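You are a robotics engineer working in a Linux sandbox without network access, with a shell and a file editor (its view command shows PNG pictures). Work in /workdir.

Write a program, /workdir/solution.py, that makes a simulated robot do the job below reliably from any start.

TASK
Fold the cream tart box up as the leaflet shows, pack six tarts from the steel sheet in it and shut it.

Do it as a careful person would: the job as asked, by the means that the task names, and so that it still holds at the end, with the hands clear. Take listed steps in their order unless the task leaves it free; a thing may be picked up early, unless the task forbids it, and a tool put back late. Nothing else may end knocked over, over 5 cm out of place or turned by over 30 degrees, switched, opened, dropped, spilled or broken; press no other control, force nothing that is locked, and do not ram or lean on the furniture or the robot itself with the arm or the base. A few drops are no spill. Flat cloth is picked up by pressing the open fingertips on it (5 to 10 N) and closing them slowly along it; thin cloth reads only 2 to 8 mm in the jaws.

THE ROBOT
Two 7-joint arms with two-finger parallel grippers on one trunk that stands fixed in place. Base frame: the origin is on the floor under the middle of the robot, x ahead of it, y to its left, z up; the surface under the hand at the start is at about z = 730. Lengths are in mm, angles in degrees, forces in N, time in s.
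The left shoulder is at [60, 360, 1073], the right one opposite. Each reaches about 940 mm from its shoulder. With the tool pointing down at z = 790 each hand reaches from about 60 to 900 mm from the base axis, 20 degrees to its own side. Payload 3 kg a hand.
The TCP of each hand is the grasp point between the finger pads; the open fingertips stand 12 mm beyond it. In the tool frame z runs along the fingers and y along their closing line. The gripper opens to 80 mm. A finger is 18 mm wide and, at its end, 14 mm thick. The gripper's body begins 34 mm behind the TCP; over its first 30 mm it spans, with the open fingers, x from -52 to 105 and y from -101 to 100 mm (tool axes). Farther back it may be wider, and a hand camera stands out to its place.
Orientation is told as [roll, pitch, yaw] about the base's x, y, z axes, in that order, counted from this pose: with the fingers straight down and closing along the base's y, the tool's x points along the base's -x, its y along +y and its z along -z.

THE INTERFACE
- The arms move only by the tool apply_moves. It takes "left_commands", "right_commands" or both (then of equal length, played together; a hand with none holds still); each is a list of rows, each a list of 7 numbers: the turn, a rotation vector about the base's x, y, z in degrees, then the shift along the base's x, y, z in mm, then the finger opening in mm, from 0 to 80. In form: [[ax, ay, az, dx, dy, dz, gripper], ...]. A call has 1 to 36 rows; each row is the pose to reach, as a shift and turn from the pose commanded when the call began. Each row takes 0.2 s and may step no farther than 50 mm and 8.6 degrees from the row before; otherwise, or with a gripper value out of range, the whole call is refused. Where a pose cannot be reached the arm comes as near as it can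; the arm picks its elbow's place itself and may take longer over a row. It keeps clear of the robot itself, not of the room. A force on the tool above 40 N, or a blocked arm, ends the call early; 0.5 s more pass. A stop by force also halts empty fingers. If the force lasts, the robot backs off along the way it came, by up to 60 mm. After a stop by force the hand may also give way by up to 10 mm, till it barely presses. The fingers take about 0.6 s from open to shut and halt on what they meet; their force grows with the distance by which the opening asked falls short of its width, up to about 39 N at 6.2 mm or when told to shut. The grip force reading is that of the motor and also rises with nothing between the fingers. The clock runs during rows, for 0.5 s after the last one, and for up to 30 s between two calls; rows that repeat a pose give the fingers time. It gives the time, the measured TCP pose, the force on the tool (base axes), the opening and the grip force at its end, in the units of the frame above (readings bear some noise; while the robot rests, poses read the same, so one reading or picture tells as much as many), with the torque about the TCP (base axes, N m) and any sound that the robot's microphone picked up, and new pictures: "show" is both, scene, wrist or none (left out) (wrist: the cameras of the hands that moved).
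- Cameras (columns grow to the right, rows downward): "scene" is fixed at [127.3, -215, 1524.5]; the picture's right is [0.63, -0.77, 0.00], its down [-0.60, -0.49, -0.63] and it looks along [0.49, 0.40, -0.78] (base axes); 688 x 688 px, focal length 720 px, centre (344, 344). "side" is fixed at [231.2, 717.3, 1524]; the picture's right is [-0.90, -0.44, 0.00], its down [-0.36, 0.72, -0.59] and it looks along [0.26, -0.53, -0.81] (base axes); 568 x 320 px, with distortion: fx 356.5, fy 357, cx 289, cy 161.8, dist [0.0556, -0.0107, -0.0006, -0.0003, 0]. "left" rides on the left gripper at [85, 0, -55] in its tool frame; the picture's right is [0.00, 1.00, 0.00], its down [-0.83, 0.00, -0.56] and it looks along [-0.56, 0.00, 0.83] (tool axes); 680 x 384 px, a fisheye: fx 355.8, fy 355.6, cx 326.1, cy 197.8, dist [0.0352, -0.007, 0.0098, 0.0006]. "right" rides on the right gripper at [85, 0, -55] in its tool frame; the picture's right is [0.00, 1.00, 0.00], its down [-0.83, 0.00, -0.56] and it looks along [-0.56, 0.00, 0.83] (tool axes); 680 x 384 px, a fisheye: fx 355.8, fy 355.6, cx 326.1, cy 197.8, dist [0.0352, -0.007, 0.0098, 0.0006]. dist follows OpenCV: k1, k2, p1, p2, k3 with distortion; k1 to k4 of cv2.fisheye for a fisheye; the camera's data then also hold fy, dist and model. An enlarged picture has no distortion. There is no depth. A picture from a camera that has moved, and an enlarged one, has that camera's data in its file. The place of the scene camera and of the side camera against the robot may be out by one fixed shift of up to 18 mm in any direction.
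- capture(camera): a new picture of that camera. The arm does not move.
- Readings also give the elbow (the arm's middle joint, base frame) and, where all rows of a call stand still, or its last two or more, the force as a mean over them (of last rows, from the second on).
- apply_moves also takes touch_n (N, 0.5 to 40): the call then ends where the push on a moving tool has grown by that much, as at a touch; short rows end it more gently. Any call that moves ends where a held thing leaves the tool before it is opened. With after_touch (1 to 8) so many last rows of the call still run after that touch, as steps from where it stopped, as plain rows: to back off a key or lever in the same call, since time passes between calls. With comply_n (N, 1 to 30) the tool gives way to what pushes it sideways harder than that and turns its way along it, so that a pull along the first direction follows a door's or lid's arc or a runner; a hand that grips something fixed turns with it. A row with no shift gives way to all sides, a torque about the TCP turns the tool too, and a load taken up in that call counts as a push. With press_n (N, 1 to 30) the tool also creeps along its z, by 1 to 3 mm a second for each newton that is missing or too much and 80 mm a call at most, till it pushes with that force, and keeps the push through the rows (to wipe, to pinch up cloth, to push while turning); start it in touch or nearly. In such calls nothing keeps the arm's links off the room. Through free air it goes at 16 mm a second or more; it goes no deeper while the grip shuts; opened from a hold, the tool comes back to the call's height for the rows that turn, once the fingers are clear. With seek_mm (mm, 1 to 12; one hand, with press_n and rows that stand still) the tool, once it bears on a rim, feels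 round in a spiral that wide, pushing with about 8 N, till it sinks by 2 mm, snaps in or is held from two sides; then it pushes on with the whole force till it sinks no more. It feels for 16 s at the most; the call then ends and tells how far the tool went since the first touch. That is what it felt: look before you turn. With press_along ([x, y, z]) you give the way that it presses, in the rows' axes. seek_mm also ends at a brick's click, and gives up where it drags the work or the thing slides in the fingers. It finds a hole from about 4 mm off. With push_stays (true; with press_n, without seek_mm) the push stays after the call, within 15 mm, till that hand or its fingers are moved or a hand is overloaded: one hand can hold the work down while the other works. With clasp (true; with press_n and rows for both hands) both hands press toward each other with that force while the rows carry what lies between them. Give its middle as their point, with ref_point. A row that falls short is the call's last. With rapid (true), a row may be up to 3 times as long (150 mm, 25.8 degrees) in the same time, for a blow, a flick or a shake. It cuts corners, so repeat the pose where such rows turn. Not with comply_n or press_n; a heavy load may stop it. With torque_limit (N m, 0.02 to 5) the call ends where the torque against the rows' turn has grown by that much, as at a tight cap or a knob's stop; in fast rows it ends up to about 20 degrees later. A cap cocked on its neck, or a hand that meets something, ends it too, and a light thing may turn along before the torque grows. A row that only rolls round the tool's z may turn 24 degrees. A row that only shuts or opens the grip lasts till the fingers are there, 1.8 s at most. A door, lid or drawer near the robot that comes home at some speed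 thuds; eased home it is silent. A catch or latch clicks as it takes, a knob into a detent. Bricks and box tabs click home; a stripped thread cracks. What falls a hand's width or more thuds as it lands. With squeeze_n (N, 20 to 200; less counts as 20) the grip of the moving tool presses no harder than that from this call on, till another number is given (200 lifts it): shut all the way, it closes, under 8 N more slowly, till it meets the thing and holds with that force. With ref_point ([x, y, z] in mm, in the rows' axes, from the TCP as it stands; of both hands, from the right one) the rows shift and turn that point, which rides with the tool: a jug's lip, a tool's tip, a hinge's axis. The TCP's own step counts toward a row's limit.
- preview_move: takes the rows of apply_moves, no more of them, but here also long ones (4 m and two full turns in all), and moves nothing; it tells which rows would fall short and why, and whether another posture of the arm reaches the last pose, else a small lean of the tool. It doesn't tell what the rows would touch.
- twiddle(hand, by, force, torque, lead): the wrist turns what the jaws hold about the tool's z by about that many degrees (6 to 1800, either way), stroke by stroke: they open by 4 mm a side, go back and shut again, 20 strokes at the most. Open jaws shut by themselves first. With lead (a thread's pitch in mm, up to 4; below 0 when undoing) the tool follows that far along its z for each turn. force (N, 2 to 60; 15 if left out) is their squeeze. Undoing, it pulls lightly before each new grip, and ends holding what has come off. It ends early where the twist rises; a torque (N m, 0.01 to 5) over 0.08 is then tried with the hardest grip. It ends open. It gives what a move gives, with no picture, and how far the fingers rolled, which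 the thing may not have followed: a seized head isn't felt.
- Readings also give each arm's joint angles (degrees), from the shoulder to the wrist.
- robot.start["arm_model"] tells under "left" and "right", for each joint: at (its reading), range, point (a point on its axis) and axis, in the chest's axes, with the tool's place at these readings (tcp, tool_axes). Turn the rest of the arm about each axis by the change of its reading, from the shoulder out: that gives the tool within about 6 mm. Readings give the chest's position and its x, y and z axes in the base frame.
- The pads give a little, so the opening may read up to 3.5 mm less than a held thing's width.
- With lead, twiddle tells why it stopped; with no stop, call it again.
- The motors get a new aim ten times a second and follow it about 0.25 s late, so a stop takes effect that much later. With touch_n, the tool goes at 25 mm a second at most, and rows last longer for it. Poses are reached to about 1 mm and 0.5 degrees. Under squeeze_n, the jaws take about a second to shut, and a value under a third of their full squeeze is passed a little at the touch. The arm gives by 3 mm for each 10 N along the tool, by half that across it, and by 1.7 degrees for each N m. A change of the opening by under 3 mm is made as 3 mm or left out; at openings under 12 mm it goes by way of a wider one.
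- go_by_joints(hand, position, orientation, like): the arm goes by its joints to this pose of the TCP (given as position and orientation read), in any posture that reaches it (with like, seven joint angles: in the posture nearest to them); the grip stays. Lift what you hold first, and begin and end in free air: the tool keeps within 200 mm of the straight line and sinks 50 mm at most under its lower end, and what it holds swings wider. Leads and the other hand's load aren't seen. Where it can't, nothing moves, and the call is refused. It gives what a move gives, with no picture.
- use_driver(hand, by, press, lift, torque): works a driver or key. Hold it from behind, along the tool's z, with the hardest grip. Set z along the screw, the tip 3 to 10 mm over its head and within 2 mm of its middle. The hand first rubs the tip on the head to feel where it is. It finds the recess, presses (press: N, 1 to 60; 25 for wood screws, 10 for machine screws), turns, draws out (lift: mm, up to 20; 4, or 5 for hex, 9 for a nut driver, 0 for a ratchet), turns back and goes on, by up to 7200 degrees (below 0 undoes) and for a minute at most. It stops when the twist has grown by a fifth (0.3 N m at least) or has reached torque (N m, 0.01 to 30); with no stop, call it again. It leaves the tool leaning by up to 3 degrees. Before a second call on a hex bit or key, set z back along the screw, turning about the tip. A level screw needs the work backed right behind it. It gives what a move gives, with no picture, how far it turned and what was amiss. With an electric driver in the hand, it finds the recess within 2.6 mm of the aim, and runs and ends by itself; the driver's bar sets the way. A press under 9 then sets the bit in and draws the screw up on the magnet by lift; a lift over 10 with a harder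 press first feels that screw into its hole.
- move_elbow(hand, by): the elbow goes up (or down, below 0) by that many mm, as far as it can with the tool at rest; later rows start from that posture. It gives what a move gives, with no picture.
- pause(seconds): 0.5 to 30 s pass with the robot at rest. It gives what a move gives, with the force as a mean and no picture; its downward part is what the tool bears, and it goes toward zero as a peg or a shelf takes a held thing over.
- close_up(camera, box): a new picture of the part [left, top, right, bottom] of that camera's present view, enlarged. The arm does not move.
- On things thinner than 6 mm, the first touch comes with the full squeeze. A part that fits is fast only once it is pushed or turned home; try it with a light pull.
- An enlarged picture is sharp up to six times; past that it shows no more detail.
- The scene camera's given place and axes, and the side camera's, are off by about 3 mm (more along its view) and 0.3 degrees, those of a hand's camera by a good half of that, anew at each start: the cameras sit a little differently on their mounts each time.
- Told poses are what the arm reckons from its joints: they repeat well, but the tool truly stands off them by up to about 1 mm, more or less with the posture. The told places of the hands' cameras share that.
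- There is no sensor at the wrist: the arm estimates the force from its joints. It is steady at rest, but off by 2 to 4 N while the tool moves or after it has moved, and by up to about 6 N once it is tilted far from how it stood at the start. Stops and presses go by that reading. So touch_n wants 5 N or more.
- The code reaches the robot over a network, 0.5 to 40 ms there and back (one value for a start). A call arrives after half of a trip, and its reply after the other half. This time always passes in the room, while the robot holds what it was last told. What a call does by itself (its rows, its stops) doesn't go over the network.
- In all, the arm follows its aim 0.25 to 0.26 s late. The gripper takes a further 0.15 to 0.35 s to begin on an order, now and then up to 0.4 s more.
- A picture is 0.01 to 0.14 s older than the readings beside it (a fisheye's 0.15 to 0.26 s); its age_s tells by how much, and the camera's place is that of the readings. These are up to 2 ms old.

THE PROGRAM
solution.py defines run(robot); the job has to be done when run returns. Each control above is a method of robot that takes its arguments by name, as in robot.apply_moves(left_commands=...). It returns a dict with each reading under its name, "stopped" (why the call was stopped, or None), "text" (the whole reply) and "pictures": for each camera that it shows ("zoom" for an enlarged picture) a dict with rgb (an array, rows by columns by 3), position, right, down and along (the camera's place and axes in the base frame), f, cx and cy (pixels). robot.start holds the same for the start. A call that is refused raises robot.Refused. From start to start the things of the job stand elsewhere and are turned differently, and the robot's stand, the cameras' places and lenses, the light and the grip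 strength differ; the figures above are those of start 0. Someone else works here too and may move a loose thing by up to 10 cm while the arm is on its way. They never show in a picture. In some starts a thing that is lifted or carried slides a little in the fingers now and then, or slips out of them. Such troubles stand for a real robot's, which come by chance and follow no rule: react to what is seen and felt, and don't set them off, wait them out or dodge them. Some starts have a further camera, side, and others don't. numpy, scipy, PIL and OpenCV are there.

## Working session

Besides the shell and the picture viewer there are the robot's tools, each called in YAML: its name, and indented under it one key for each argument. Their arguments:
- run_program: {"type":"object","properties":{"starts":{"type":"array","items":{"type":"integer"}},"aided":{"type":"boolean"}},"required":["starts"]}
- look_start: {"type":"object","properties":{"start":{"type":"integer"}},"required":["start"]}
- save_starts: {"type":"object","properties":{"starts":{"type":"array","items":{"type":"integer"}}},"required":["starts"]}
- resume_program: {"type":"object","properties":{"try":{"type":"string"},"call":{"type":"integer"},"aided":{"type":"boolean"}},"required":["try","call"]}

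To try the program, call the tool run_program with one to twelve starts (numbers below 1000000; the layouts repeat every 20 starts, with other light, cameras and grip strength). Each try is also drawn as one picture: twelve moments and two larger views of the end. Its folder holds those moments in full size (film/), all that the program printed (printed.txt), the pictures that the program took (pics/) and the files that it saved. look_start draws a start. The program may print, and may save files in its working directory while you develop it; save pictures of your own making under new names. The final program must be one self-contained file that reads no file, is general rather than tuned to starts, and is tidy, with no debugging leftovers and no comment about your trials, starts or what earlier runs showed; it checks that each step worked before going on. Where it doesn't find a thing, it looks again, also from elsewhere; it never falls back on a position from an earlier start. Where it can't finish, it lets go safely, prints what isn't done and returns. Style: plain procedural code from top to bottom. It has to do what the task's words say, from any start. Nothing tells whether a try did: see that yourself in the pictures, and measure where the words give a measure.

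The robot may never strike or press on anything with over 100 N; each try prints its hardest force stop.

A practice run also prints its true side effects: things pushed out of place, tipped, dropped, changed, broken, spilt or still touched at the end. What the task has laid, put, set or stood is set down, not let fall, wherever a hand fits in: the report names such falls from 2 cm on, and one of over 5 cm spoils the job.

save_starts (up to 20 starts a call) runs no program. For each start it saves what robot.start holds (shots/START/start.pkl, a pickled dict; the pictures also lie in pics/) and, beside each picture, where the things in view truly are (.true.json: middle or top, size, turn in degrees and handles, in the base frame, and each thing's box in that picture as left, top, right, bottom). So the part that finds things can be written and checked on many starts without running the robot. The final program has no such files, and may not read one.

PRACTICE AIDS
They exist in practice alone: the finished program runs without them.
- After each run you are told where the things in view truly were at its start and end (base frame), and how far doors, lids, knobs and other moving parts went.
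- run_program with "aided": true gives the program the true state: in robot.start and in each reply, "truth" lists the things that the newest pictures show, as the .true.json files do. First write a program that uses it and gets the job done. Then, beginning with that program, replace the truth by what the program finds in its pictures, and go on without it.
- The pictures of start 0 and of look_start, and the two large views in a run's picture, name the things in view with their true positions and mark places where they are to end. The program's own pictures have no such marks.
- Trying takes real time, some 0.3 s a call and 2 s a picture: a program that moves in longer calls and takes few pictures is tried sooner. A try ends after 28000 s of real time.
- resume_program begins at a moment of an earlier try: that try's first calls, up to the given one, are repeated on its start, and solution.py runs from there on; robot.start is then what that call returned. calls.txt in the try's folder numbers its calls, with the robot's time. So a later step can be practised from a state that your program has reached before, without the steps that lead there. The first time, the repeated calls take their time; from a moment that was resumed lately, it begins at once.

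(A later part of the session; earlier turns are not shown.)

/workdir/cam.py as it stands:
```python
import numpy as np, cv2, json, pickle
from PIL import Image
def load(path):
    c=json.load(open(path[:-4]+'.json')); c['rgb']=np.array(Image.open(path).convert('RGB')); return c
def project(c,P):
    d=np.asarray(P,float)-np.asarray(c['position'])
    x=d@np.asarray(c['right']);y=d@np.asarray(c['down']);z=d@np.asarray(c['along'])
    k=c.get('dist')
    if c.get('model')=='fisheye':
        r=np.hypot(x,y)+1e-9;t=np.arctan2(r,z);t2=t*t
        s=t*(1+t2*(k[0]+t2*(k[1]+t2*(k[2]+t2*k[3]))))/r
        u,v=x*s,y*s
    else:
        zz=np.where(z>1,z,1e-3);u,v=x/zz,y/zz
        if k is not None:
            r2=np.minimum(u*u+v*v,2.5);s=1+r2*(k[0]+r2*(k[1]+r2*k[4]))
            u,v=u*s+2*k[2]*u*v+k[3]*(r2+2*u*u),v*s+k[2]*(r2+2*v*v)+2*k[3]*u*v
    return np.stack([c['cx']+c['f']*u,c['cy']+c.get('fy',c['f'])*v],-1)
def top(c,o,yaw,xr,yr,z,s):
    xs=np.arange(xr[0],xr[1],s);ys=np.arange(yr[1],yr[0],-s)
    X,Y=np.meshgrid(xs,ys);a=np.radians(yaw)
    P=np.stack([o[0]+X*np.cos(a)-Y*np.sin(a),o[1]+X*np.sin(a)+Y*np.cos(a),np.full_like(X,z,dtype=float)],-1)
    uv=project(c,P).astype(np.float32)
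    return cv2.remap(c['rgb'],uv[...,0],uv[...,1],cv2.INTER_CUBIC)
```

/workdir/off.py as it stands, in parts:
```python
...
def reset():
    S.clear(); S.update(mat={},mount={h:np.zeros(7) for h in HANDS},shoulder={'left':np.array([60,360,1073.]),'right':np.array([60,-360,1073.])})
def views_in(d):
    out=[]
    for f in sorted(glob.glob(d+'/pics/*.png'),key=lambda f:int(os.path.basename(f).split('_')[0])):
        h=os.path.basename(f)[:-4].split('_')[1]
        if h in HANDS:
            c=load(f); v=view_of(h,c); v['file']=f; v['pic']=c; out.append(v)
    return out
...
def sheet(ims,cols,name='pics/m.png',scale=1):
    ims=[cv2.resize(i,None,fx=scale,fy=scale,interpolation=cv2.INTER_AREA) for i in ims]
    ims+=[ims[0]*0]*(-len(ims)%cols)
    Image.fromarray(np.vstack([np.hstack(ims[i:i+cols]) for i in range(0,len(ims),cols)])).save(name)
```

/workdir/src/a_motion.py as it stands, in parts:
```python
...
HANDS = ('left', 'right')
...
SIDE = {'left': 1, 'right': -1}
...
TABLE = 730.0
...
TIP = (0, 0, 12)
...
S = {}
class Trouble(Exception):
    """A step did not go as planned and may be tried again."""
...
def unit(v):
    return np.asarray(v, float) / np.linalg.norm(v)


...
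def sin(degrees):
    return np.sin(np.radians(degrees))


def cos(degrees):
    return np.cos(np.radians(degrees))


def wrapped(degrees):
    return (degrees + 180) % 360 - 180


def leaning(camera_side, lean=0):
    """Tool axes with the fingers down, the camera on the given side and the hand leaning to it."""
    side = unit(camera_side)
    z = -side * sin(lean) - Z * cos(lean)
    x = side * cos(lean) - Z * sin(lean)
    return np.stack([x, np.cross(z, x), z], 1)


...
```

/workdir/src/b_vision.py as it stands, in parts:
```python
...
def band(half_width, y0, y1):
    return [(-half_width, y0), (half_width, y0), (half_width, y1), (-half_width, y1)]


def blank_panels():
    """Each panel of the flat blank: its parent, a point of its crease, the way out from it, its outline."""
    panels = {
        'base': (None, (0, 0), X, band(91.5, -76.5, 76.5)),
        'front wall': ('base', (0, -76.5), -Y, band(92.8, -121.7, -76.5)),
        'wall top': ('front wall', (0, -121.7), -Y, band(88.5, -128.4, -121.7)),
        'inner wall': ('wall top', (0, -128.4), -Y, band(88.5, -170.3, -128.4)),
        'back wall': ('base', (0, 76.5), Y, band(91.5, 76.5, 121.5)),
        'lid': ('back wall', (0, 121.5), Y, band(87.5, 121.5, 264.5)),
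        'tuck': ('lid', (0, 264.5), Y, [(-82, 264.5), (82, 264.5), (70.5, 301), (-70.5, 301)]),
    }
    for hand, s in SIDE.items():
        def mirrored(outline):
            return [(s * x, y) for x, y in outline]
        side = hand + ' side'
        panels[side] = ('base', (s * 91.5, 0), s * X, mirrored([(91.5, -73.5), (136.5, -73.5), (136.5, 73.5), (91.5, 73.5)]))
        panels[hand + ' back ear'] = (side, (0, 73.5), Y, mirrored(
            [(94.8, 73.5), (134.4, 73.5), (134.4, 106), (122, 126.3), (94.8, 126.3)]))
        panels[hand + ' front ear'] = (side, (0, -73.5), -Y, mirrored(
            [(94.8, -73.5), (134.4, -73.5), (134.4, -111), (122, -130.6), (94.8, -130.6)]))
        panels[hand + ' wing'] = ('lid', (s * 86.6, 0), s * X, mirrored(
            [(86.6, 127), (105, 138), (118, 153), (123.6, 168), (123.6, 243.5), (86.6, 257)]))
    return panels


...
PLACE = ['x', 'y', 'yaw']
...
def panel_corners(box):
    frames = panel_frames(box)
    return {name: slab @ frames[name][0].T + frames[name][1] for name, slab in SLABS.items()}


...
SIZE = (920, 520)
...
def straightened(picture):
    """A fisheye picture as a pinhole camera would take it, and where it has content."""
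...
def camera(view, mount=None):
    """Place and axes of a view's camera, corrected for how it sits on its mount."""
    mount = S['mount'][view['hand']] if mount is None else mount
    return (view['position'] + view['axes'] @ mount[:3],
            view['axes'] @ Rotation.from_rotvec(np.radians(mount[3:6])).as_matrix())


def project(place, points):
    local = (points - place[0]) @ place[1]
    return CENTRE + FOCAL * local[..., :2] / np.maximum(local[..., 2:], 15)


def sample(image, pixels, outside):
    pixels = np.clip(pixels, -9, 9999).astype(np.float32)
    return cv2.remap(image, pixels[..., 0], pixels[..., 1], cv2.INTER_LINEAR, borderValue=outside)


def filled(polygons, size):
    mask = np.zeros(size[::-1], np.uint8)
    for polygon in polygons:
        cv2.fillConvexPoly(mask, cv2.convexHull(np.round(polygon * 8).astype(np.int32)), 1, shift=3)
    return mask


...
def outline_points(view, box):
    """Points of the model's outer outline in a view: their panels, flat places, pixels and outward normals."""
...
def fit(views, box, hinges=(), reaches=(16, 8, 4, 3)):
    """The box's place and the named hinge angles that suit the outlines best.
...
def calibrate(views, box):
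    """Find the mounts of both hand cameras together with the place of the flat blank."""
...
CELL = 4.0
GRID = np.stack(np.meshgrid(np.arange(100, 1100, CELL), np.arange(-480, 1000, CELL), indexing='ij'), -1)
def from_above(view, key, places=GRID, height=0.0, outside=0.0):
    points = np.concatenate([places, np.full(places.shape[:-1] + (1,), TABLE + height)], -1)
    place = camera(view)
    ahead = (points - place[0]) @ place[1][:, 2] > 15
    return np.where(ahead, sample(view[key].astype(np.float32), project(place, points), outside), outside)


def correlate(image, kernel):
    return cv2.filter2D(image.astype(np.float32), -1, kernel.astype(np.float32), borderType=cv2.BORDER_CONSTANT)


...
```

View /workdir/pics/m.png

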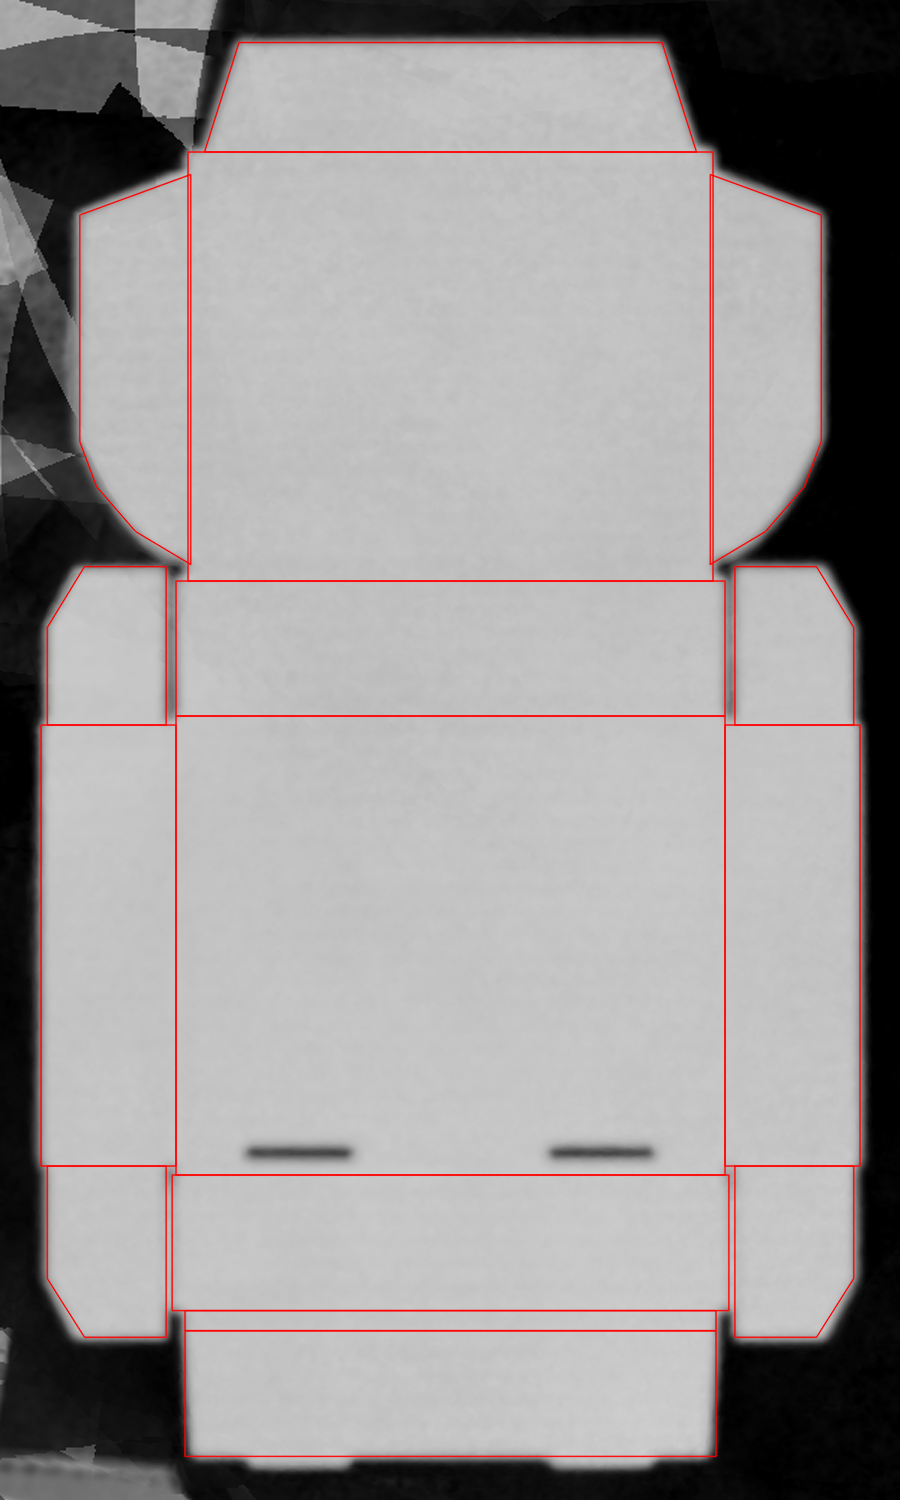

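```bash
cd /workdir; for r in 043 044 046; do echo == $r; cut -c1-190 runs/${r}_start6/printed.txt | head -32; tail -12 runs/${r}_start6/solution.py | cut -c1-220; done
```

```text
== 043
frame [491. 276.] 64.0
ear[6] F[-0.9 0.7 -0.4] dp[-0.4 -0.3 0.4] do[0.2 0. 0.2] g0.0/16.8 |[1 0] t0 Rback ear=139 Rside=80 Lside=79
 back[8] F[ 0.  0.4 -0.8] dp[ 0.2 0.1 -0.1] do[-0. -0.3 -0.1] g0.0/17.5 |[ 3 -1] t0 Rback ear=82 Lside=79 
ear[12] F[-1.3 -2.1 2. ] dp[-0.1 -0.1 0.5] do[ 0.3 -0.1 -0.1] g0.0/17.2 |[-13 11] t0 Rfront ear=123 Rside=87 Lside=79 Rback ear=82
 back[14] F[0.4 0.8 0.2] dp[0.2 0.1 0.2] do[0.1 0. 0.1] g0.0/17.1 |[-14 11] t0 Rfront ear=72 Lside=79 Rside=81 
frame [475. 267.] 73.0
ear[24] F[ 0. -1.  0.2] dp[0.5 0.5 0.8] do[ 0.1 -0.1 0.2] g0.0/16.3 |[-1 0] t0 Lfront ear=140 Rback ear=82 Lside=78 
 back[26] F[ 2.6 -0.6 -0.8] dp[-0.6 0.5 -0.1] do[ 0.4 0.1 -0.1] g0.0/15.8 |[-1 -1] t0 Rback ear=82 Lfront ear=83 
ear[30] F[ 0.8 2.3 -0.9] dp[ 0.1 -0.3 0.7] do[0. 0. 0.] g0.0/16.6 |[-1 -1] t0 Lback ear=140 Rback ear=82 Lside=78 Rside=81 Lfront ear=83
 back[32] F[ 0.6 0.1 -1. ] dp[-0.2 -0.2 0.6] do[0.1 0.1 0. ] g0.0/16.6 |[-1 -1] t0 Rback ear=82 Lback ear=82 Rside=81 Lside=75
frame [476. 266.] 73.0
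pin[39] F[ 0.3 8.2 25.9] dp[ 0.2 -0.6 9.7] do[ 0. -0.1 0.1] g79.4/0.0
RESYNC right [-3.5 -4.5 58.4] None ['right hand out of reach, approached as far as the arm can: row 2 (row 2: the arm is stretched; short by 7.0 mm and 0.0 degrees)']
RESYNC right [-3.9 -5.6 52.3] None ['right hand out of reach, approached as far as the arm can: row 7 (row 7: the arm is stretched; short by 3.0 mm and 0.0 degrees)']
push[42] F[ 0.7 0. -0.7] dp[-6.1 -8.3 -0.1] do[-0.3 -0.1 0.3] g0.0/16.8 |[0 0] t0 Rside=81 Rback ear=82 Rfront ear=72 Lfront ear=83
RESYNC right [ 17.6 -12.3  -5.3] None ['right hand out of reach, approached as far as the arm can: row 1 (row 1: the arm is stretched; short by 17.0 mm and 1.0 degrees)']
 35[44] F[ 1.3 0.2 -1.6] dp[0. 0. 0.] do[0. 0. 0.] g0.0/16.8 |[0 0] t0 Rside=81 Rback ear=82 Rfront ear=72 Lfront ear=83
RESYNC right [-11.4  -4.4  38.6] None ['right hand out of reach, approached as far as the arm can: row 1 (row 1: the arm is stretched; short by 7.0 mm and 5.0 degrees)']
 rel[46] F[ 1.2 -1. -1.2] dp[0. 0. 0.] do[0. 0. 0.] g0.0/16.5 |[0 0] t0 Rside=81 Rback ear=82 Rfront ear=72 Lfront ear=83
 50[49] F[ 1.1 -0.7 -1. ] dp[ 0.9 -0.2 -0.4] do[ 0.3 -0.2 -0.2] g38.1/0.1 |[0 0] t0 Rside=81 Rback ear=82 Rfront ear=72 Lfront ear=83 
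 90[51] F[ 2.3 0.5 -1. ] dp[ 0.3 -0.6 0.3] do[ 0.3 -0.2 -0.2] g38.1/0.1 |[0 0] t0 Rside=81 Lfront ear=83 Rback ear=82 Rfront ear=72 
 a45[53] F[-0.2 -0.8 0.5] dp[ 0.1 -0.3 -0.3] do[ 0.3 -0.2 -0.2] g38.1/0.1 |[0 0] t0 Rside=81 Lfront ear=83 Rback ear=82 Rfront ear=72 Lside=75 
 a75[55] F[ 1.3 -0.3 -0.4] dp[ 0.2 -0.6 0.4] do[ 0.3 -0.2 -0.2] g38.1/0.0 |[0 0] t0 Lfront ear=83 Rside=81 Rback ear=82 Rfront ear=72 Lside=75 
 z41[57] F[ 1. -0.1 0.2] dp[ 0.7 0.3 -0.1] do[ 0.3 -0.2 -0.2] g38.1/0.1 |[0 0] t0 Lfront ear=83 Rside=81 Rback ear=82 Lside=75 Rfront ear=72 
 z25[59] F[-0.1 -1.5 -0.3] dp[ 0. -0.5 -0.1] do[ 0.3 -0.3 -0.3] g38.1/0.1 |[0 0] t0 Lfront ear=83 Rside=81 Rback ear=82 Lside=75 Rfront ear=72 
 z10[61] F[0.8 0.1 0.6] dp[ 0.6 -0.8 -0.1] do[ 0.2 -0. -0.3] g38.1/0.0 |[0 0] t0 Lfront ear=83 Rside=81 Rback ear=82 Lside=75 Rfront ear=72 
 g28[63] F[ 0.3 -0.4 -0.5] dp[ 0.2 -0.4 0.2] do[ 0.1 -0.1 -0.3] g28.0/0.0 |[0 0] t0 Lfront ear=83 Rside=81 Rback ear=82 Lside=75 Rfront ear=72 
 g18[65] F[-1. -0.3 -1.3] dp[ 0.6 -0.2 0.2] do[ 0.1 -0.1 -0.3] g17.8/0.0 |[0 0] t0 Lfront ear=83 Rside=81 Rback ear=82 Lside=75 Rfront ear=72 
 g12[67] F[-0.5 -0.3 -0.3] dp[ 0.1 0.2 -0.6] do[ 0.1 -0.1 -0.3] g11.9/0.0 |[0 0] t0 Lfront ear=83 Rside=81 Rback ear=82 Lside=75 Rfront ear=72 
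 g0[69] F[ 0.4 0.8 -1.6] dp[ 0.7 -0.1 -0.2] do[-0. -0.2 -0.4] g2.8/22.3 |[0 0] t0 Lfront ear=89 Rside=81 Rback ear=82 Lside=75 Rfront ear=72 
 open[71] F[-0.3 -0.8 -2. ] dp[ 0.7 -0.6 0.1] do[-0. -0.2 -0.4] g23.8/0.0 |[ 0 -1] t0 Lfront ear=83 Rside=81 Rback ear=82 Lside=75 Rfront ear=72 
 free[75] F[ 0.8 -0.1 -0.4] dp[ 1.1 -0.4 -0.2] do[ 0.1 -0.2 -0.4] g23.8/0.0 |[0 0] t0 Lfront ear=83 Rside=81 Rback ear=82 Lside=75 Rfront ear=72 
    mv(W,[a2(t) for t in np.arange(7.5,46,7.5)]); rp(' a45',W,D)
    mv(W,[a2(t) for t in np.arange(52.5,76,7.5)]); rp(' a75',W,D)
    mv(W,[f(x,-38,z,10,38) for z in (53,49,45,41)]); rp(' z41',W,D)
    mv(W,[f(x,-38,z,ln,38) for z,ln in ((37,10),(33,8),(29,6),(25,4))]); rp(' z25',W,D)
    mv(W,[f(x,-39,z,ln,38) for z,ln in ((20,2),(15,0),(10,0))]); rp(' z10',W,D)
    for g in (28,18,12,0):
        mv(W,[at([x,-73,10],lean(-X,0),g)]*3,squeeze_n=25); rp(' g%d'%g,W,D)
    mv(W,[at([x,-73,10],lean(-X,0),24)]*3); rp(' open',W,D)
    mv(W,[at([x,-73,80],lean(-X,0),24)],mm=15); up(P,80); rp(' free',W,Z)
def run(robot):
    init(robot); truth0()
    ears(); front(); truthF()
== 044
frame [476. 266.] 73.0
pinch[4] F[-0.4 -1.8 0.2] dp[-0.2 0.  0.8] do[-0.1 0.2 0.3] g2.8/22.1
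frame [477. 262.] 52.0
pin[12] F[-1.4 6.4 29.1] dp[ 0.3 -0.1 9.7] do[ 0. -0.2 -0. ] g80.1/0.0
push[15] F[ 2.5 -10.7 -0.4] dp[-0.6 -5.8 -0.1] do[-0.1 0.2 -0.2] g0.0/14.8 |[0 0] t0 Rside=80 Rback ear=75 Rfront ear=72 Lfront ear=83
 35[17] F[-2.2 -8.1 0.7] dp[-0.7 -3.6 0.7] do[-0.1 0.1 -0.1] g0.0/15.6 |[0 0] t0 inner wall=14 Rside=80 wall top=16 Rback ear=75 front wall=18 Rfront ear=72 Lfront ear=83
 rel[19] F[ 0. -0.2 0.5] dp[-0.9 0.6 -0.4] do[0.2 0.1 0.1] g0.0/15.0 |[0 0] t0 Rside=80 inner wall=1 Rback ear=75 wall top=3 front wall=4 Rfront ear=72 Lfront ear=83
 50[22] F[ 0.2 -4.3 1.6] dp[-0.4 -1.5 1. ] do[ 0.1 -0. -0.1] g37.1/0.1 |[0 0] t0 Rside=80 Rback ear=75 inner wall=10 wall top=14 Rfront ear=72 Lfront ear=83 front wall=35
 90[24] F[ -2.7 -11.1 -2.9] dp[-2.2 -6.1 -1.6] do[-0.2 0.1 0. ] g35.3/0.1 |[-1 1] t0 Rside=76 Rback ear=74 Lfront ear=83 inner wall=11 wall top=41 Rfront ear=79 front wall=57
RESYNC right [ 13.1 -13.8   8.4] stopped in row 6 (right hand): the force on the tool passed its limit at 41 N (the readings are from after the stop); the commanded pose is now the measured 
 a45[26] F[ 1.3 -2. -2.8] dp[0. 0. 0.] do[0. 0. 0.] g37.4/0.1 STOP stopped in row 6 (right hand): the force on the tool passed its limit at 41 N (the reading |[15 36] t0 Rside=76 Rfront ear=
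RESYNC right [11.1 -6.9 17.3] stopped in row 3 (left hand): the force on the tool passed its limit at 40 N (the readings are from after the stop); the commanded pose is now the measured one 
 a75[28] F[ 0.2 1.5 -2.1] dp[0. 0. 0.] do[0. 0. 0.] g38.1/0.0 STOP stopped in row 3 (left hand): the force on the tool passed its limit at 40 N (the readings |[45 53] t0 inner wall=1 Rfront 
 z41[30] F[ 0.7 0.6 -0.5] dp[-0.4 -0.9 1.4] do[-0.2 -0.2 -0. ] g38.1/0.0 |[46 52] t0 wall top=16 Rfront ear=72 Rside=77 front wall=19 Lfront ear=82 Rback ear=74 Lside=79
 z25[32] F[ 0.7 -0.3 1.2] dp[-0.6 -0.3 1.9] do[-0. -0.2 -0.2] g38.1/0.0 |[46 52] t0 wall top=15 Rfront ear=72 Rside=77 front wall=12 Lfront ear=82 Rback ear=74 Lside=79
 z10[34] F[ 0.6 -0.3 0.8] dp[ 0. -1.3 1.3] do[-0.1 -0.1 -0.2] g38.1/0.1 |[46 52] t0 wall top=14 Rfront ear=72 Rside=77 front wall=1 Lfront ear=82 Rback ear=74 Lside=79
 g28[36] F[1.4 0.6 1. ] dp[-1. -0.7 1.3] do[-0.1 -0.1 -0.3] g28.7/0.9 |[43 55] t0 wall top=14 Rfront ear=71 Rside=77 Lfront ear=82 Rback ear=74 Lside=79
 g18[38] F[ 0.6 -0.9 1.4] dp[-1. -0.8 1.6] do[-0.1 -0.1 -0.3] g18.2/1.2 |[41 63] t0 inner wall=-1 Rfront ear=62 wall top=12 Rside=77 Lfront ear=82 Rback ear=74 Lside=79
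 g12[40] F[ 0.2 -0.6 0.9] dp[-1.1 -1.  1.7] do[-0.1 -0.1 -0.3] g12.6/0.5 |[42 65] t0 inner wall=-2 Rfront ear=60 wall top=12 Rside=77 Lfront ear=82 Rback ear=74 Lside=79
 g0[42] F[ 0.1 -0.6 1.6] dp[ 0.2 -0.5 0.9] do[-0.1 -0.1 -0.3] g0.0/17.1 |[43 68] t0 inner wall=-2 Rfront ear=57 wall top=10 Rside=77 Lfront ear=82 Rback ear=74 Lside=79
 open[44] F[0.3 0.6 0. ] dp[-0.5 -0.7 1.2] do[-0.1 -0.1 -0.3] g23.8/0.1 |[44 69] t0 inner wall=-2 Rfront ear=57 wall top=11 Rside=77 Lfront ear=82 Rback ear=74 Lside=79
RESYNC left [-2.3  7.5 10. ] None []
 free[48] F[ 0.8 0.1 -1.3] dp[-0.5 -0.4 0.4] do[-0.1 -0.1 -0.4] g24.1/0.1 |[44 69] t0 inner wall=-1 Rfront ear=57 Rside=77 wall top=14 front wall=9 Lfront ear=82 Rback ear=74 Lside=79
frame [450. 339.] 30.0
    for o1,y1 in goals:
        o0=S['F'][0]; y0=psi(); o1=np.array([*o1,730.]); y1=y0+(y1-y0+180)%360-180
        n=int(max(np.linalg.norm(o1-o0)/12,abs(y1-y0)/4))+1
        for i in range(1,n+1):
            S['F']=(o0+(o1-o0)*i/n,rot(UP,y0+(y1-y0)*i/n)); w.append(P(16+lift,0))
    mv(h,w+[P(16,0)]); mv(h,[P(16,36)]*3); mv(h,[P(90,36)],mm=20); truthF()
def run(robot):
    init(robot); truth0()
    go(left=at([200,20,130],lean(X,0),80),right=at([-150,-20,130],lean(-X,0),36))
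    carry('right',(-95,-10),-Y,[((480,265),52)])
    go(right=at([-150,-100,130],lean(-X,0),0)); posture('right')
    front(); truthF()
== 046
frame [478. 261.] 52.0
full[1] F[-0.2 3.2 3.1] dp[ 0.1 -0.1 0. ] do[-0.1 -0. -0.1] g20.6/18.1 |[0 0] t0 frontwall=88 walltop=87 innerwall=75 Lside=89 Rside=89 Lfrontear=89
push[3] F[1.9 8.7 3.6] dp[0.1 2.8 0.5] do[-0.3 -0. -0.1] g17.1/15.4 |[0 0] t0 frontwall=88 walltop=78 innerwall=89 Lside=88 Rside=88 Lfrontear=89
lift[5] F[ 6.5 1. -3. ] dp[-0.3 -0.9 -2.9] do[-1. -0.1 -0. ] g9.1/22.4 |[0 0] t0 frontwall=89 walltop=71 innerwall=108 Lside=88 Rside=88 Lfrontear=89
lift[7] F[ 6.5 3.9 -5.6] dp[-0.5 -0.6 -5.2] do[-1.1 -0.1 -0. ] g9.1/22.1 |[0 0] t0 frontwall=89 walltop=71 innerwall=109 Lside=88 Rside=88 Lfrontear=89
unpush[9] F[ 3.5 -3.4 -3.2] dp[-1.4 -4.7 -4.4] do[-1.3 -0. -0.3] g9.1/22.1 |[-1 0] t1 frontwall=89 walltop=71 innerwall=109 Lside=88 Rside=88 Lfrontear=89
down[11] F[-5.8 -2.8 7.1] dp[-1.6 -4.7 0.9] do[-1.2 -0. -0.4] g9.1/21.6 |[-1 0] t0 frontwall=89 walltop=71 innerwall=108 Lside=88 Rside=88 Lfrontear=89
open[13] F[ 1.5 1.3 -1. ] dp[-1.5 -4.9 0.9] do[-1.2 -0.1 -0.4] g30.1/0.1 |[-1 0] t0 frontwall=89 walltop=74 innerwall=104 Lside=88 Rside=88 Lfrontear=89
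free[15] F[ 0.5 0. -2.1] dp[-0.9 -3. -2.4] do[-1.2 -0. -0.4] g30.1/0.0 |[-1 0] t0 frontwall=89 walltop=75 innerwall=103 Lside=88 Rside=88 Lfrontear=89
    mv(h,w+[P(16,0)]); mv(h,[P(16,36)]*3); mv(h,[P(90,36)],mm=20); truthF()
def run(robot):
    init(robot); truth0(); S['only']=['front wall','wall top','inner wall','left side','right side','left front ear','right front ear']
    W='right'; Z=[0,-80,20]; sh=lambda d,g=0:shifted(W,BR(np.eye(3))@np.array(d,float),g)
    mv(W,[sh([0,0,0])]*5,squeeze_n=200); rp('full',W,Z)
    mv(W,[sh([0,-5,0])],mm=1.5); rp('push',W,Z)
    mv(W,[sh([0,0,4])],mm=1.5); rp('lift',W,Z)
    mv(W,[sh([0,0,3])],mm=1.5); rp('lift',W,Z)
    mv(W,[sh([0,5,0])],mm=1.5); rp('unpush',W,Z)
    mv(W,[sh([0,0,-7])],mm=1.5); rp('down',W,Z)
    mv(W,[sh([0,0,0],30)]*4); rp('open',W,Z)
    mv(W,[sh([0,0,70],30)],mm=15); rp('free',W,Z)
```

```bash
cd /workdir; python3 - <<'E'
s=open('src/b_vision.py').read()
s=s.replace("""        'inner wall': ('wall top', (0, -128.4), -Y, band(88.5, -170.3, -128.4)),""","""        'inner wall': ('wall top', (0, -128.4), -Y, [(-88.5, -128.4), (88.5, -128.4), (85.7, -170.2), (-85.7, -170.2)]),""")
s=s.replace("[(-82, 264.5), (82, 264.5), (70.5, 301), (-70.5, 301)]","[(-82.2, 264.5), (82.2, 264.5), (70.5, 301.2), (-70.5, 301.2)]")
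s=s.replace("(122, 126.3), (94.8, 126.3)","(124, 126.1), (94.8, 126.1)").replace("(122, -130.6)","(123.5, -130.6)")
s=s.replace("""            [(86.6, 127), (105, 138), (118, 153), (123.6, 168), (123.6, 243.5), (86.6, 257)]))
""","""            [(86.6, 127), (98, 133), (108, 142), (117, 155), (123.7, 169), (123.7, 244), (86.6, 258.5)]))
        panels[hand + ' tab'] = ('inner wall', (0, -170.2), -Y, mirrored([(33, -170.2), (67, -170.2), (66, -173.1), (34, -173.1)]))
""")
s=s.replace("[(91.5, -73.5), (136.5, -73.5), (136.5, 73.5), (91.5, 73.5)]","[(91.5, -73.5), (136.4, -73.5), (136.4, 73.5), (91.5, 73.5)]")
s+='''

def contradiction(views, box):
    """The share of the model's outline that the pictures clearly show to be elsewhere."""
    wrong = right = 0
    for view in views:
        _, _, spots, normals = outline_points(view, box)
        if len(spots):
            inner, outer = sample(view['warmth'], spots[:, None] + normals[:, None] * [[-4], [4]], 0.6).T
            wrong += ((inner < 0.3) | ((outer > 0.95) & (outer < 1.5))).sum()
            right += ((inner > 0.8) & (outer < 0.3)).sum()
    return wrong / max(wrong + right, 1)


def scan_hinges(views, box, choices):
    """Of several sets of hinge angles, the first that covers about as much card and as little mat as any."""
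    worth = [view['card'] - 2.0 * view['mat'] for view in views]
    scores = []
    for choice in choices:
        corners = panel_corners({**box, **choice}).values()
        scores.append(sum((filled([project(camera(view), c) for c in corners], SIZE) * w).sum()
                          for view, w in zip(views, worth)))
    return {**box, **choices[int(np.argmax(np.array(scores) > max(scores) - 150))]}


def find_tarts(view, height):
    """The middles of the round pastry tops in a view, taken to lie at this height over the table."""
    origin = view['position'][:2] - 400
    places = origin + np.stack(np.meshgrid(np.arange(800.0), np.arange(800.0), indexing='ij'), -1)
    warmth = from_above(view, 'warmth', places, height)
    pastry = cv2.morphologyEx((warmth > 1.75).astype(np.uint8), cv2.MORPH_CLOSE, np.ones((3, 3), np.uint8))
    tarts = []
    for contour in cv2.findContours(pastry, cv2.RETR_EXTERNAL, cv2.CHAIN_APPROX_NONE)[0]:
        (column, row), radius = cv2.minEnclosingCircle(contour)
        moments = cv2.moments(contour)
        if 16 < radius < 27 and moments['m00'] > 0.72 * np.pi * radius ** 2:
            tarts.append(origin + [moments['m01'] / moments['m00'], moments['m10'] / moments['m00']])
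    return tarts


def read_table(views):
    """Find the table's near edge, the wall to the left and the leaflet's foot from where the mat shows."""
    mat = np.max([from_above(view, 'mat') for view in views], 0) > 0.9
    mat = cv2.morphologyEx(mat.astype(np.uint8), cv2.MORPH_OPEN, np.ones((3, 3), np.uint8)) > 0
    columns, rows = mat.sum(0) > 25, mat.sum(1) > 25
    if not columns.any() or not rows.any():
        raise Trouble('the mat is not in view')
    S['edge'] = np.percentile(GRID[mat.argmax(0)[columns], 0, 0], 25) - CELL / 2
    S['wall'] = np.percentile(GRID[0, -1 - mat[:, ::-1].argmax(1)[rows], 1], 80)
    blank = filled([((c[:, :2] - GRID[0, 0]) / CELL)[:, ::-1] for c in panel_corners(S['box']).values()], mat.shape[::-1])
    known = cv2.dilate(blank, np.ones((3, 3), np.uint8)) > 0
    known |= sheet_distance(np.dstack([GRID, np.full(mat.shape, TABLE)])) < 4
    seen = np.max([from_above(view, 'seen') for view in views], 0) > 0.9
    evidence = np.where(mat | known, 1.0, -1.0 * seen) * (GRID[..., 0] > S['edge'] + 150)
    offsets = (np.indices((141, 141)).transpose(1, 2, 0) - 70) * CELL
    best = -np.inf
    for yaw in np.arange(-40, 41, 2.0):
        depth, across = offsets @ [cos(yaw), sin(yaw)], abs(offsets @ [-sin(yaw), cos(yaw)])
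        stand = (depth > 0) & (depth < 40) & (across < 210)
        around = (depth > -40) & (depth < 40) & (across < 250) & ~stand
        score = correlate(evidence, around - 1.5 * stand)
        if score.max() > best:
            best = score.max()
            S['leaflet'] = (*GRID[np.unravel_index(score.argmax(), score.shape)], yaw)
'''
open('src/b_vision.py','w').write(s)
E
cat > src/c_plan.py <<'E'


# ---------------------------------------------------------------- where there is room to work

HAND_SHAPE = np.array([(x, y, -34) for x in (-32, 32) for y in (-101, 0, 101)]
                      + [(105, -18, -40), (105, 18, -40), (-52, 0, -40), (0, -25, 12), (0, 25, 12)], float)
WRIST = np.array([0, 0, -207.0])
ORIGIN = {'x': 0.0, 'y': 0.0, 'yaw': 0.0}


def leaflet_distance(points):
    x, y, yaw = S['leaflet']
    dx, dy, height = points[..., 0] - x, points[..., 1] - y, points[..., 2] - TABLE
    depth, across = dx * cos(yaw) + dy * sin(yaw), dy * cos(yaw) - dx * sin(yaw)
    return np.maximum(np.maximum(height * sin(20) - depth * cos(20), abs(across) - 210), height - 265)


def sheet_distance(points):
    (x, y), (length, width), yaw = S['sheet']
    dx, dy = points[..., 0] - x, points[..., 1] - y
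    along, across = dx * cos(yaw) + dy * sin(yaw), dy * cos(yaw) - dx * sin(yaw)
    return np.maximum(np.maximum(abs(along) - length / 2, abs(across) - width / 2) - 46, (points[..., 2] - TABLE - 26) * 3)


def clearance(points):
    """How far sets of points keep from the leaflet, the sheet with its tarts and the wall."""
    return np.minimum(np.minimum(leaflet_distance(points), sheet_distance(points)), S['wall'] - points[..., 1]).min(-1)


def placed(points, places):
    """Points of the box frame in the base frame, for each of many places (x, y, yaw) of the box."""
    points = np.asarray(points, np.float32)
    x, y, yaw = np.asarray(places, np.float32).T[..., None]
    c, s = cos(yaw), sin(yaw)
    return np.stack(np.broadcast_arrays(x + points[:, 0] * c - points[:, 1] * s,
                                        y + points[:, 0] * s + points[:, 1] * c, points[:, 2] + TABLE), -1)


def box_margin(places):
    """Room around the box as it is folded now, with its base well on the table."""
    corners = np.vstack(list(panel_corners({**S['box'], **ORIGIN}).values()))
    hull = cv2.convexHull(corners[:, :2].astype(np.float32))[:, 0]
    rim = np.vstack([np.linspace(a, b, int(np.linalg.norm(b - a) / 40) + 1, endpoint=False)
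                     for a, b in zip(hull, np.roll(hull, -1, 0))])
    around = clearance(placed(np.c_[rim, np.zeros(len(rim))], places))
    return np.minimum(around, placed([(0, 0, 0), (0, 70, 0)], places)[..., 0].min(1) - S['edge'] - 35)


def hand_margin(hand, stance, places):
    """Room and reach for a hand with its fingertips at (x, y, z), its camera to a side, at a lean."""
    spot, side, lean = stance
    axes = leaning(side, lean)
    tcp = np.asarray(spot, float) - axes @ TIP
    points = placed(np.vstack([spot, tcp + axes @ WRIST, tcp + HAND_SHAPE @ axes.T]), places)
    arm = points[:, 1, :2] - S['shoulder'][hand][:2]
    reach, bearing = np.hypot(*arm.T), np.degrees(np.arctan2(arm[:, 1], arm[:, 0]))
    yaw = np.degrees(np.arctan2(-side[1], -side[0])) + np.asarray(places)[:, 2]
    margins = [clearance(points[:, 2:]), 790 - reach, reach - 275, 145 - abs(wrapped(yaw - bearing + 45 * SIDE[hand]))]
    if spot[2] < 5:
        margins.append(points[:, 0, 0] - S['edge'] - 12)
    return np.min(margins, 0)


def arms_margin(left_spot, right_spot, places):
    """How well the line between the hands keeps away from both forearms."""
    left, right = placed([(*left_spot[:2], 0), (*right_spot[:2], 0)], places).transpose(1, 0, 2)[..., :2]

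    def direction(v):
        return np.degrees(np.arctan2(v[:, 1], v[:, 0]))

    across = direction(left - right)
    return 3 * np.minimum(wrapped(across - direction(left - S['shoulder']['left'][:2])) - 60,
                          120 - wrapped(across - direction(right - S['shoulder']['right'][:2])))


def mirror(stance):
    (x, y, z), side, lean = stance
    return (-x, y, z), side * [-1, 1, 1], lean


SIDE_STANCES = [((150, 0, 0), X, 0), ((150, 0, 7), X, 15), ((125, 130, 14), X, 20), ((125, -130, 14), X, 20), ((62, 0, 0), X, 0)]
WING_STANCES = [((138, 205, 0), X, 0), ((138, 205, 7), X, 15), ((58, 205, 0), X, 0)]
STAGES = {
    'walls': {'yaws': (40, 76), 'pairs': [((62, 0), (-62, 0))],
              'left': SIDE_STANCES + [((64, 150, 0), X, 0)],
              'right': [mirror(s) for s in SIDE_STANCES] + [((-18, -190, 0), -X, 0), ((-68, -218, 5), -X, 0)]},
    'wings': {'yaws': (56, 104), 'pairs': [((58, 205), (-58, 205))],
              'left': WING_STANCES, 'right': [mirror(s) for s in WING_STANCES]},
    'lid': {'yaws': (-12, 24), 'pairs': [((0, 260), (0, 145)), ((0, 30), (0, -70))],
            'left': [((0, 315, 0), Y, 0), ((0, 315, 7), Y, 15), ((40, 306, 0), Y, 0), ((-40, 306, 0), Y, 0), ((0, 30, 48), Y, 0)],
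            'right': [((47, 137, 0), -Y, 8), ((-47, 137, 0), -Y, 8), ((-92, -15, 12), -Y, 0), ((0, -78, 50), -Y, 30),
                      ((49, -23, 7), X - Y, 0), ((49, 27, 7), X - Y, 0)]},
}


def stage_margin(stage, places):
    plan = STAGES[stage]
    margins = [box_margin(places)]
    margins += [hand_margin(hand, stance, places) for hand in HANDS for stance in plan[hand]]
    margins += [arms_margin(left, right, places) for left, right in plan['pairs']]
    return np.min(margins, 0)


def box_place():
    return np.array([S['box'][name] for name in PLACE])


def lattice(low, high, steps):
    return np.stack(np.meshgrid(*[np.arange(a, b + 1, s) for a, b, s in zip(low, high, steps)], indexing='ij'), -1)


def best_place(stage):
    """The place with the most room for a stage of the work, and how much room that is."""
    low, high = STAGES[stage]['yaws']
    places = lattice((S['edge'] + 40, -60, low), (S['edge'] + 400, 380, high), (12, 12, 4)).reshape(-1, 3)
    for _ in range(2):
        margins = stage_margin(stage, places)
        worth = np.minimum(margins, 30) - 0.02 * np.linalg.norm((places - box_place()) * [1, 1, 3], axis=1)
        place, margin = places[worth.argmax()], margins[worth.argmax()]
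        places = place + lattice((-12, -12, -3), (12, 12, 3), (3, 3, 1)).reshape(-1, 3)
    return place, margin


def plan_path(goal, margin_of):
    """Closely spaced places from the box's own to the goal, along the way that has the most room."""
    start, steps = box_place(), np.array([10, 10, 4.0])
    low = np.minimum(start, goal) - [110, 110, 12]
    places = lattice(low, np.maximum(start, goal) + [110, 110, 12], steps)
    index = np.arange(places[..., 0].size).reshape(places.shape[:3])
    places = places.reshape(-1, 3)
    cost = 1 + (np.maximum(0, 22 - margin_of(places)) / 6) ** 2
    sources, targets, weights = [], [], []
    for step in lattice((-1, -1, -1), (0, 0, 0), (1, 1, 1)).reshape(-1, 3)[:0].tolist() + list(np.ndindex(3, 3, 3))[:13]:
        step = np.array(step) - 1
        a = index[tuple(slice(max(0, -d), n - max(0, d)) for d, n in zip(step, index.shape))].ravel()
        b = index[tuple(slice(max(0, d), n - max(0, -d)) for d, n in zip(step, index.shape))].ravel()
        sources.append(a)
        targets.append(b)
        weights.append(np.linalg.norm(step) * (cost[a] + cost[b]))
    graph = csr_matrix((np.concatenate(weights), (np.concatenate(sources), np.concatenate(targets))), (len(places),) * 2)
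    first, last = (index[tuple(np.round((p - low) / steps).astype(int))] for p in (start, goal))
    toward_goal = dijkstra(graph, directed=False, indices=last, return_predecessors=True)[1]
    nodes = [first]
    while nodes[-1] != last:
        nodes.append(toward_goal[nodes[-1]])
    path = np.vstack([start, places[nodes[1:-1]], goal])
    for _ in range(3):
        path[1:-1] = (path[:-2] + 2 * path[1:-1] + path[2:]) / 4
    return path
E
sed -i 's/    for step in lattice((-1, -1, -1), (0, 0, 0), (1, 1, 1)).reshape(-1, 3)\[:0\].tolist() + list(np.ndindex(3, 3, 3))\[:13\]:/    for step in list(np.ndindex(3, 3, 3))[:13]:/' src/c_plan.py
cat > t3.py <<'E'
exec(open('off.py').read())
def mapview(V,boxes):
    ims=[]
    for v in V:
        im=straightened(v['pic'])[0]; ims.append(np.dstack([from_above({**v,'c':im[...,i]},'c',outside=np.nan) for i in range(3)])); ims[-1][from_above(v,'seen')<1]=np.nan
    im=cv2.resize(np.nan_to_num(np.nanmedian(ims,0)).astype(np.uint8),None,fx=2,fy=2)
    px=lambda P:np.round(((np.array(P)[...,:2]-GRID[0,0])/CELL*2)[...,::-1]).astype(np.int32)
    x,y,a=S['leaflet']; cv2.polylines(im,[px([(x+s*210*sin(a),y-s*210*cos(a)) for s in (-1,1)])],False,(255,0,0),1)
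    cv2.polylines(im,[px([(S['edge'],-400),(S['edge'],S['wall']),(900,S['wall'])])],False,(255,255,0),1)
    c,(l,w),a=S['sheet']; cv2.polylines(im,[px(cv2.boxPoints((c,(l+92,w+92),a)))],True,(255,0,255),1)
    for b,col in boxes:
        for c in panel_corners(b).values(): cv2.polylines(im,[cv2.convexHull(px(c))],True,col,1)
    return im[::-1,::-1][60:,60:-60].copy()
if __name__=='__main__':
  ims=[]
  for s in (20,21,24,25,27,33):
    reset(); V=views_in(f'runs/063_start{s}')[:-1]
    TT=json.load(open(f'runs/063_start{s}/snap1.json'))['truth']
    T=[t for t in json.load(open(f'runs/063_start{s}/snap0.json'))['truth'] if t['name']=='cream tart box'][0]
    b=fit(V,dict(x=T['centre'][0],y=T['centre'][1],yaw=T['yaw']))[0]; S['box']=b=calibrate(V,b)
    tr=np.array([t['centre'][:2] for t in TT if t['name']=='tart'])
    for h in (20,23):
        E=[]
        for v in V:
            for t in find_tarts(v,h): e=t-tr[np.linalg.norm(tr-t,axis=1).argmin()]; d=t-v['position'][:2]; E.append((np.linalg.norm(e),e@unit(d)/np.linalg.norm(d)*(v['position'][2]-750)))
        print('  h',h,len(E),np.median(E,0),np.max(E,0)[0],end='')
    S['sheet']=cv2.minAreaRect(tr.astype(np.float32)); t=time.time(); read_table(V[:4]); print('\n',s,S['edge'],S['wall'],np.array(S['leaflet']),'%.1f'%(time.time()-t),'contra %.3f'%contradiction(V,b))
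    boxes=[]
    for st,upd,col in (('walls',{},(0,255,0)),('wings',{'left side':88,'right side':88,'front wall':90,'wall top':80,'inner wall':100,**{h+e:90 for h in HANDS for e in (' front ear',' back ear')}},(0,255,255)),('lid',{'left wing':90,'right wing':90},(0,0,0))):
        S['box']={**S['box'],**upd}; t=time.time(); p,m=best_place(st); t1=time.time()-t; path=plan_path(p,box_margin); print('   ',st,p,'%.0f'%m,len(path),'%.0f'%box_margin(path[1:]).min(),'%.1f %.1f'%(t1,time.time()-t))
        S['box']={**S['box'],**dict(zip(PLACE,p))}; boxes.append((S['box'],col))
    ims.append(mapview(V[:4],boxes))
  sheet(ims,3)
E
python3 t3.py 2>&1 | grep -v -i warn
```

```text
  im=cv2.resize(np.nan_to_num(np.nanmedian(ims,0)).astype(np.uint8),None,fx=2,fy=2)
  h 20 10 [1.97 2.3 ] 3.6822842703559577  h 23 10 [ 1.55 -0.66] 2.210174982445632
 20 390.0 832.0 [752. 196.   2.] 0.2 contra 0.005
    walls [487. 264.  57.] -7 22 3 0.1 0.1
    wings [637. 342.  90.] 28 16 13 0.1 0.1
    lid [469. 159.   2.] 15 23 16 0.1 0.2
  h 20 14 [1.89 2.11] 2.794478540880664  h 23 14 [ 1.68 -0.96] 2.154186393856488
 21 290.0 832.0 [672. 384.  -2.] 0.3 contra 0.011
    walls [414. 345.  64.] -7 8 12 0.1 0.1
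    wings [555. 360.  85.] 30 15 31 0.0 0.1
    lid [399. 189.   3.] 30 22 33 0.1 0.2
  h 20 13 [1.49 1.78] 2.574787731063117  h 23 13 [ 1.63 -1.19] 2.6205416676395172
 24 290.0 572.0 [644. 288.   2.] 0.3 contra 0.079
    walls [390. 138.  50.] -9 12 8 0.1 0.1
    wings [540.  84.  85.] 21 16 21 0.1 0.1
    lid [486. 111.  16.] 30 18 24 0.1 0.1
  h 20 13 [1.47 2.57] 2.174577605194168  h 23 13 [ 0.73 -0.42] 1.7773702418825839
 25 238.0 721.6 [608. 308.  -6.] 0.3 contra 0.000
    walls [356. 240.  39.] -23 11 29 0.1 0.1
    wings [527. 381.  84.] 10 18 10 0.0 0.1
    lid [422. 177.   7.] 30 23 14 0.1 0.1
  h 20 13 [2.08 5.53] 4.03246586954451  h 23 13 [1.57 2.5 ] 5.1296284411164335
 27 290.0 680.0 [736. -12.  10.] 0.3 contra 0.053
    walls [453. 243.  59.] 21 14 15 0.1 0.1
    wings [558. 243.  80.] 30 12 60 0.1 0.1
    lid [540. 117.  27.] 31 14 35 0.1 0.1
  h 20 7 [1.42 3.08] 5.077725004404642  h 23 6 [ 0.82 -0.55] 1.4325495052209938
 33 238.0 676.0 [720.  32.   2.] 0.3 contra 0.000
    walls [452. 240.  59.] 22 12 11 0.1 0.1
    wings [533. 213.  68.] 30 9 67 0.0 0.1
    lid [542. 114.  27.] 32 11 48 0.1 0.1
```

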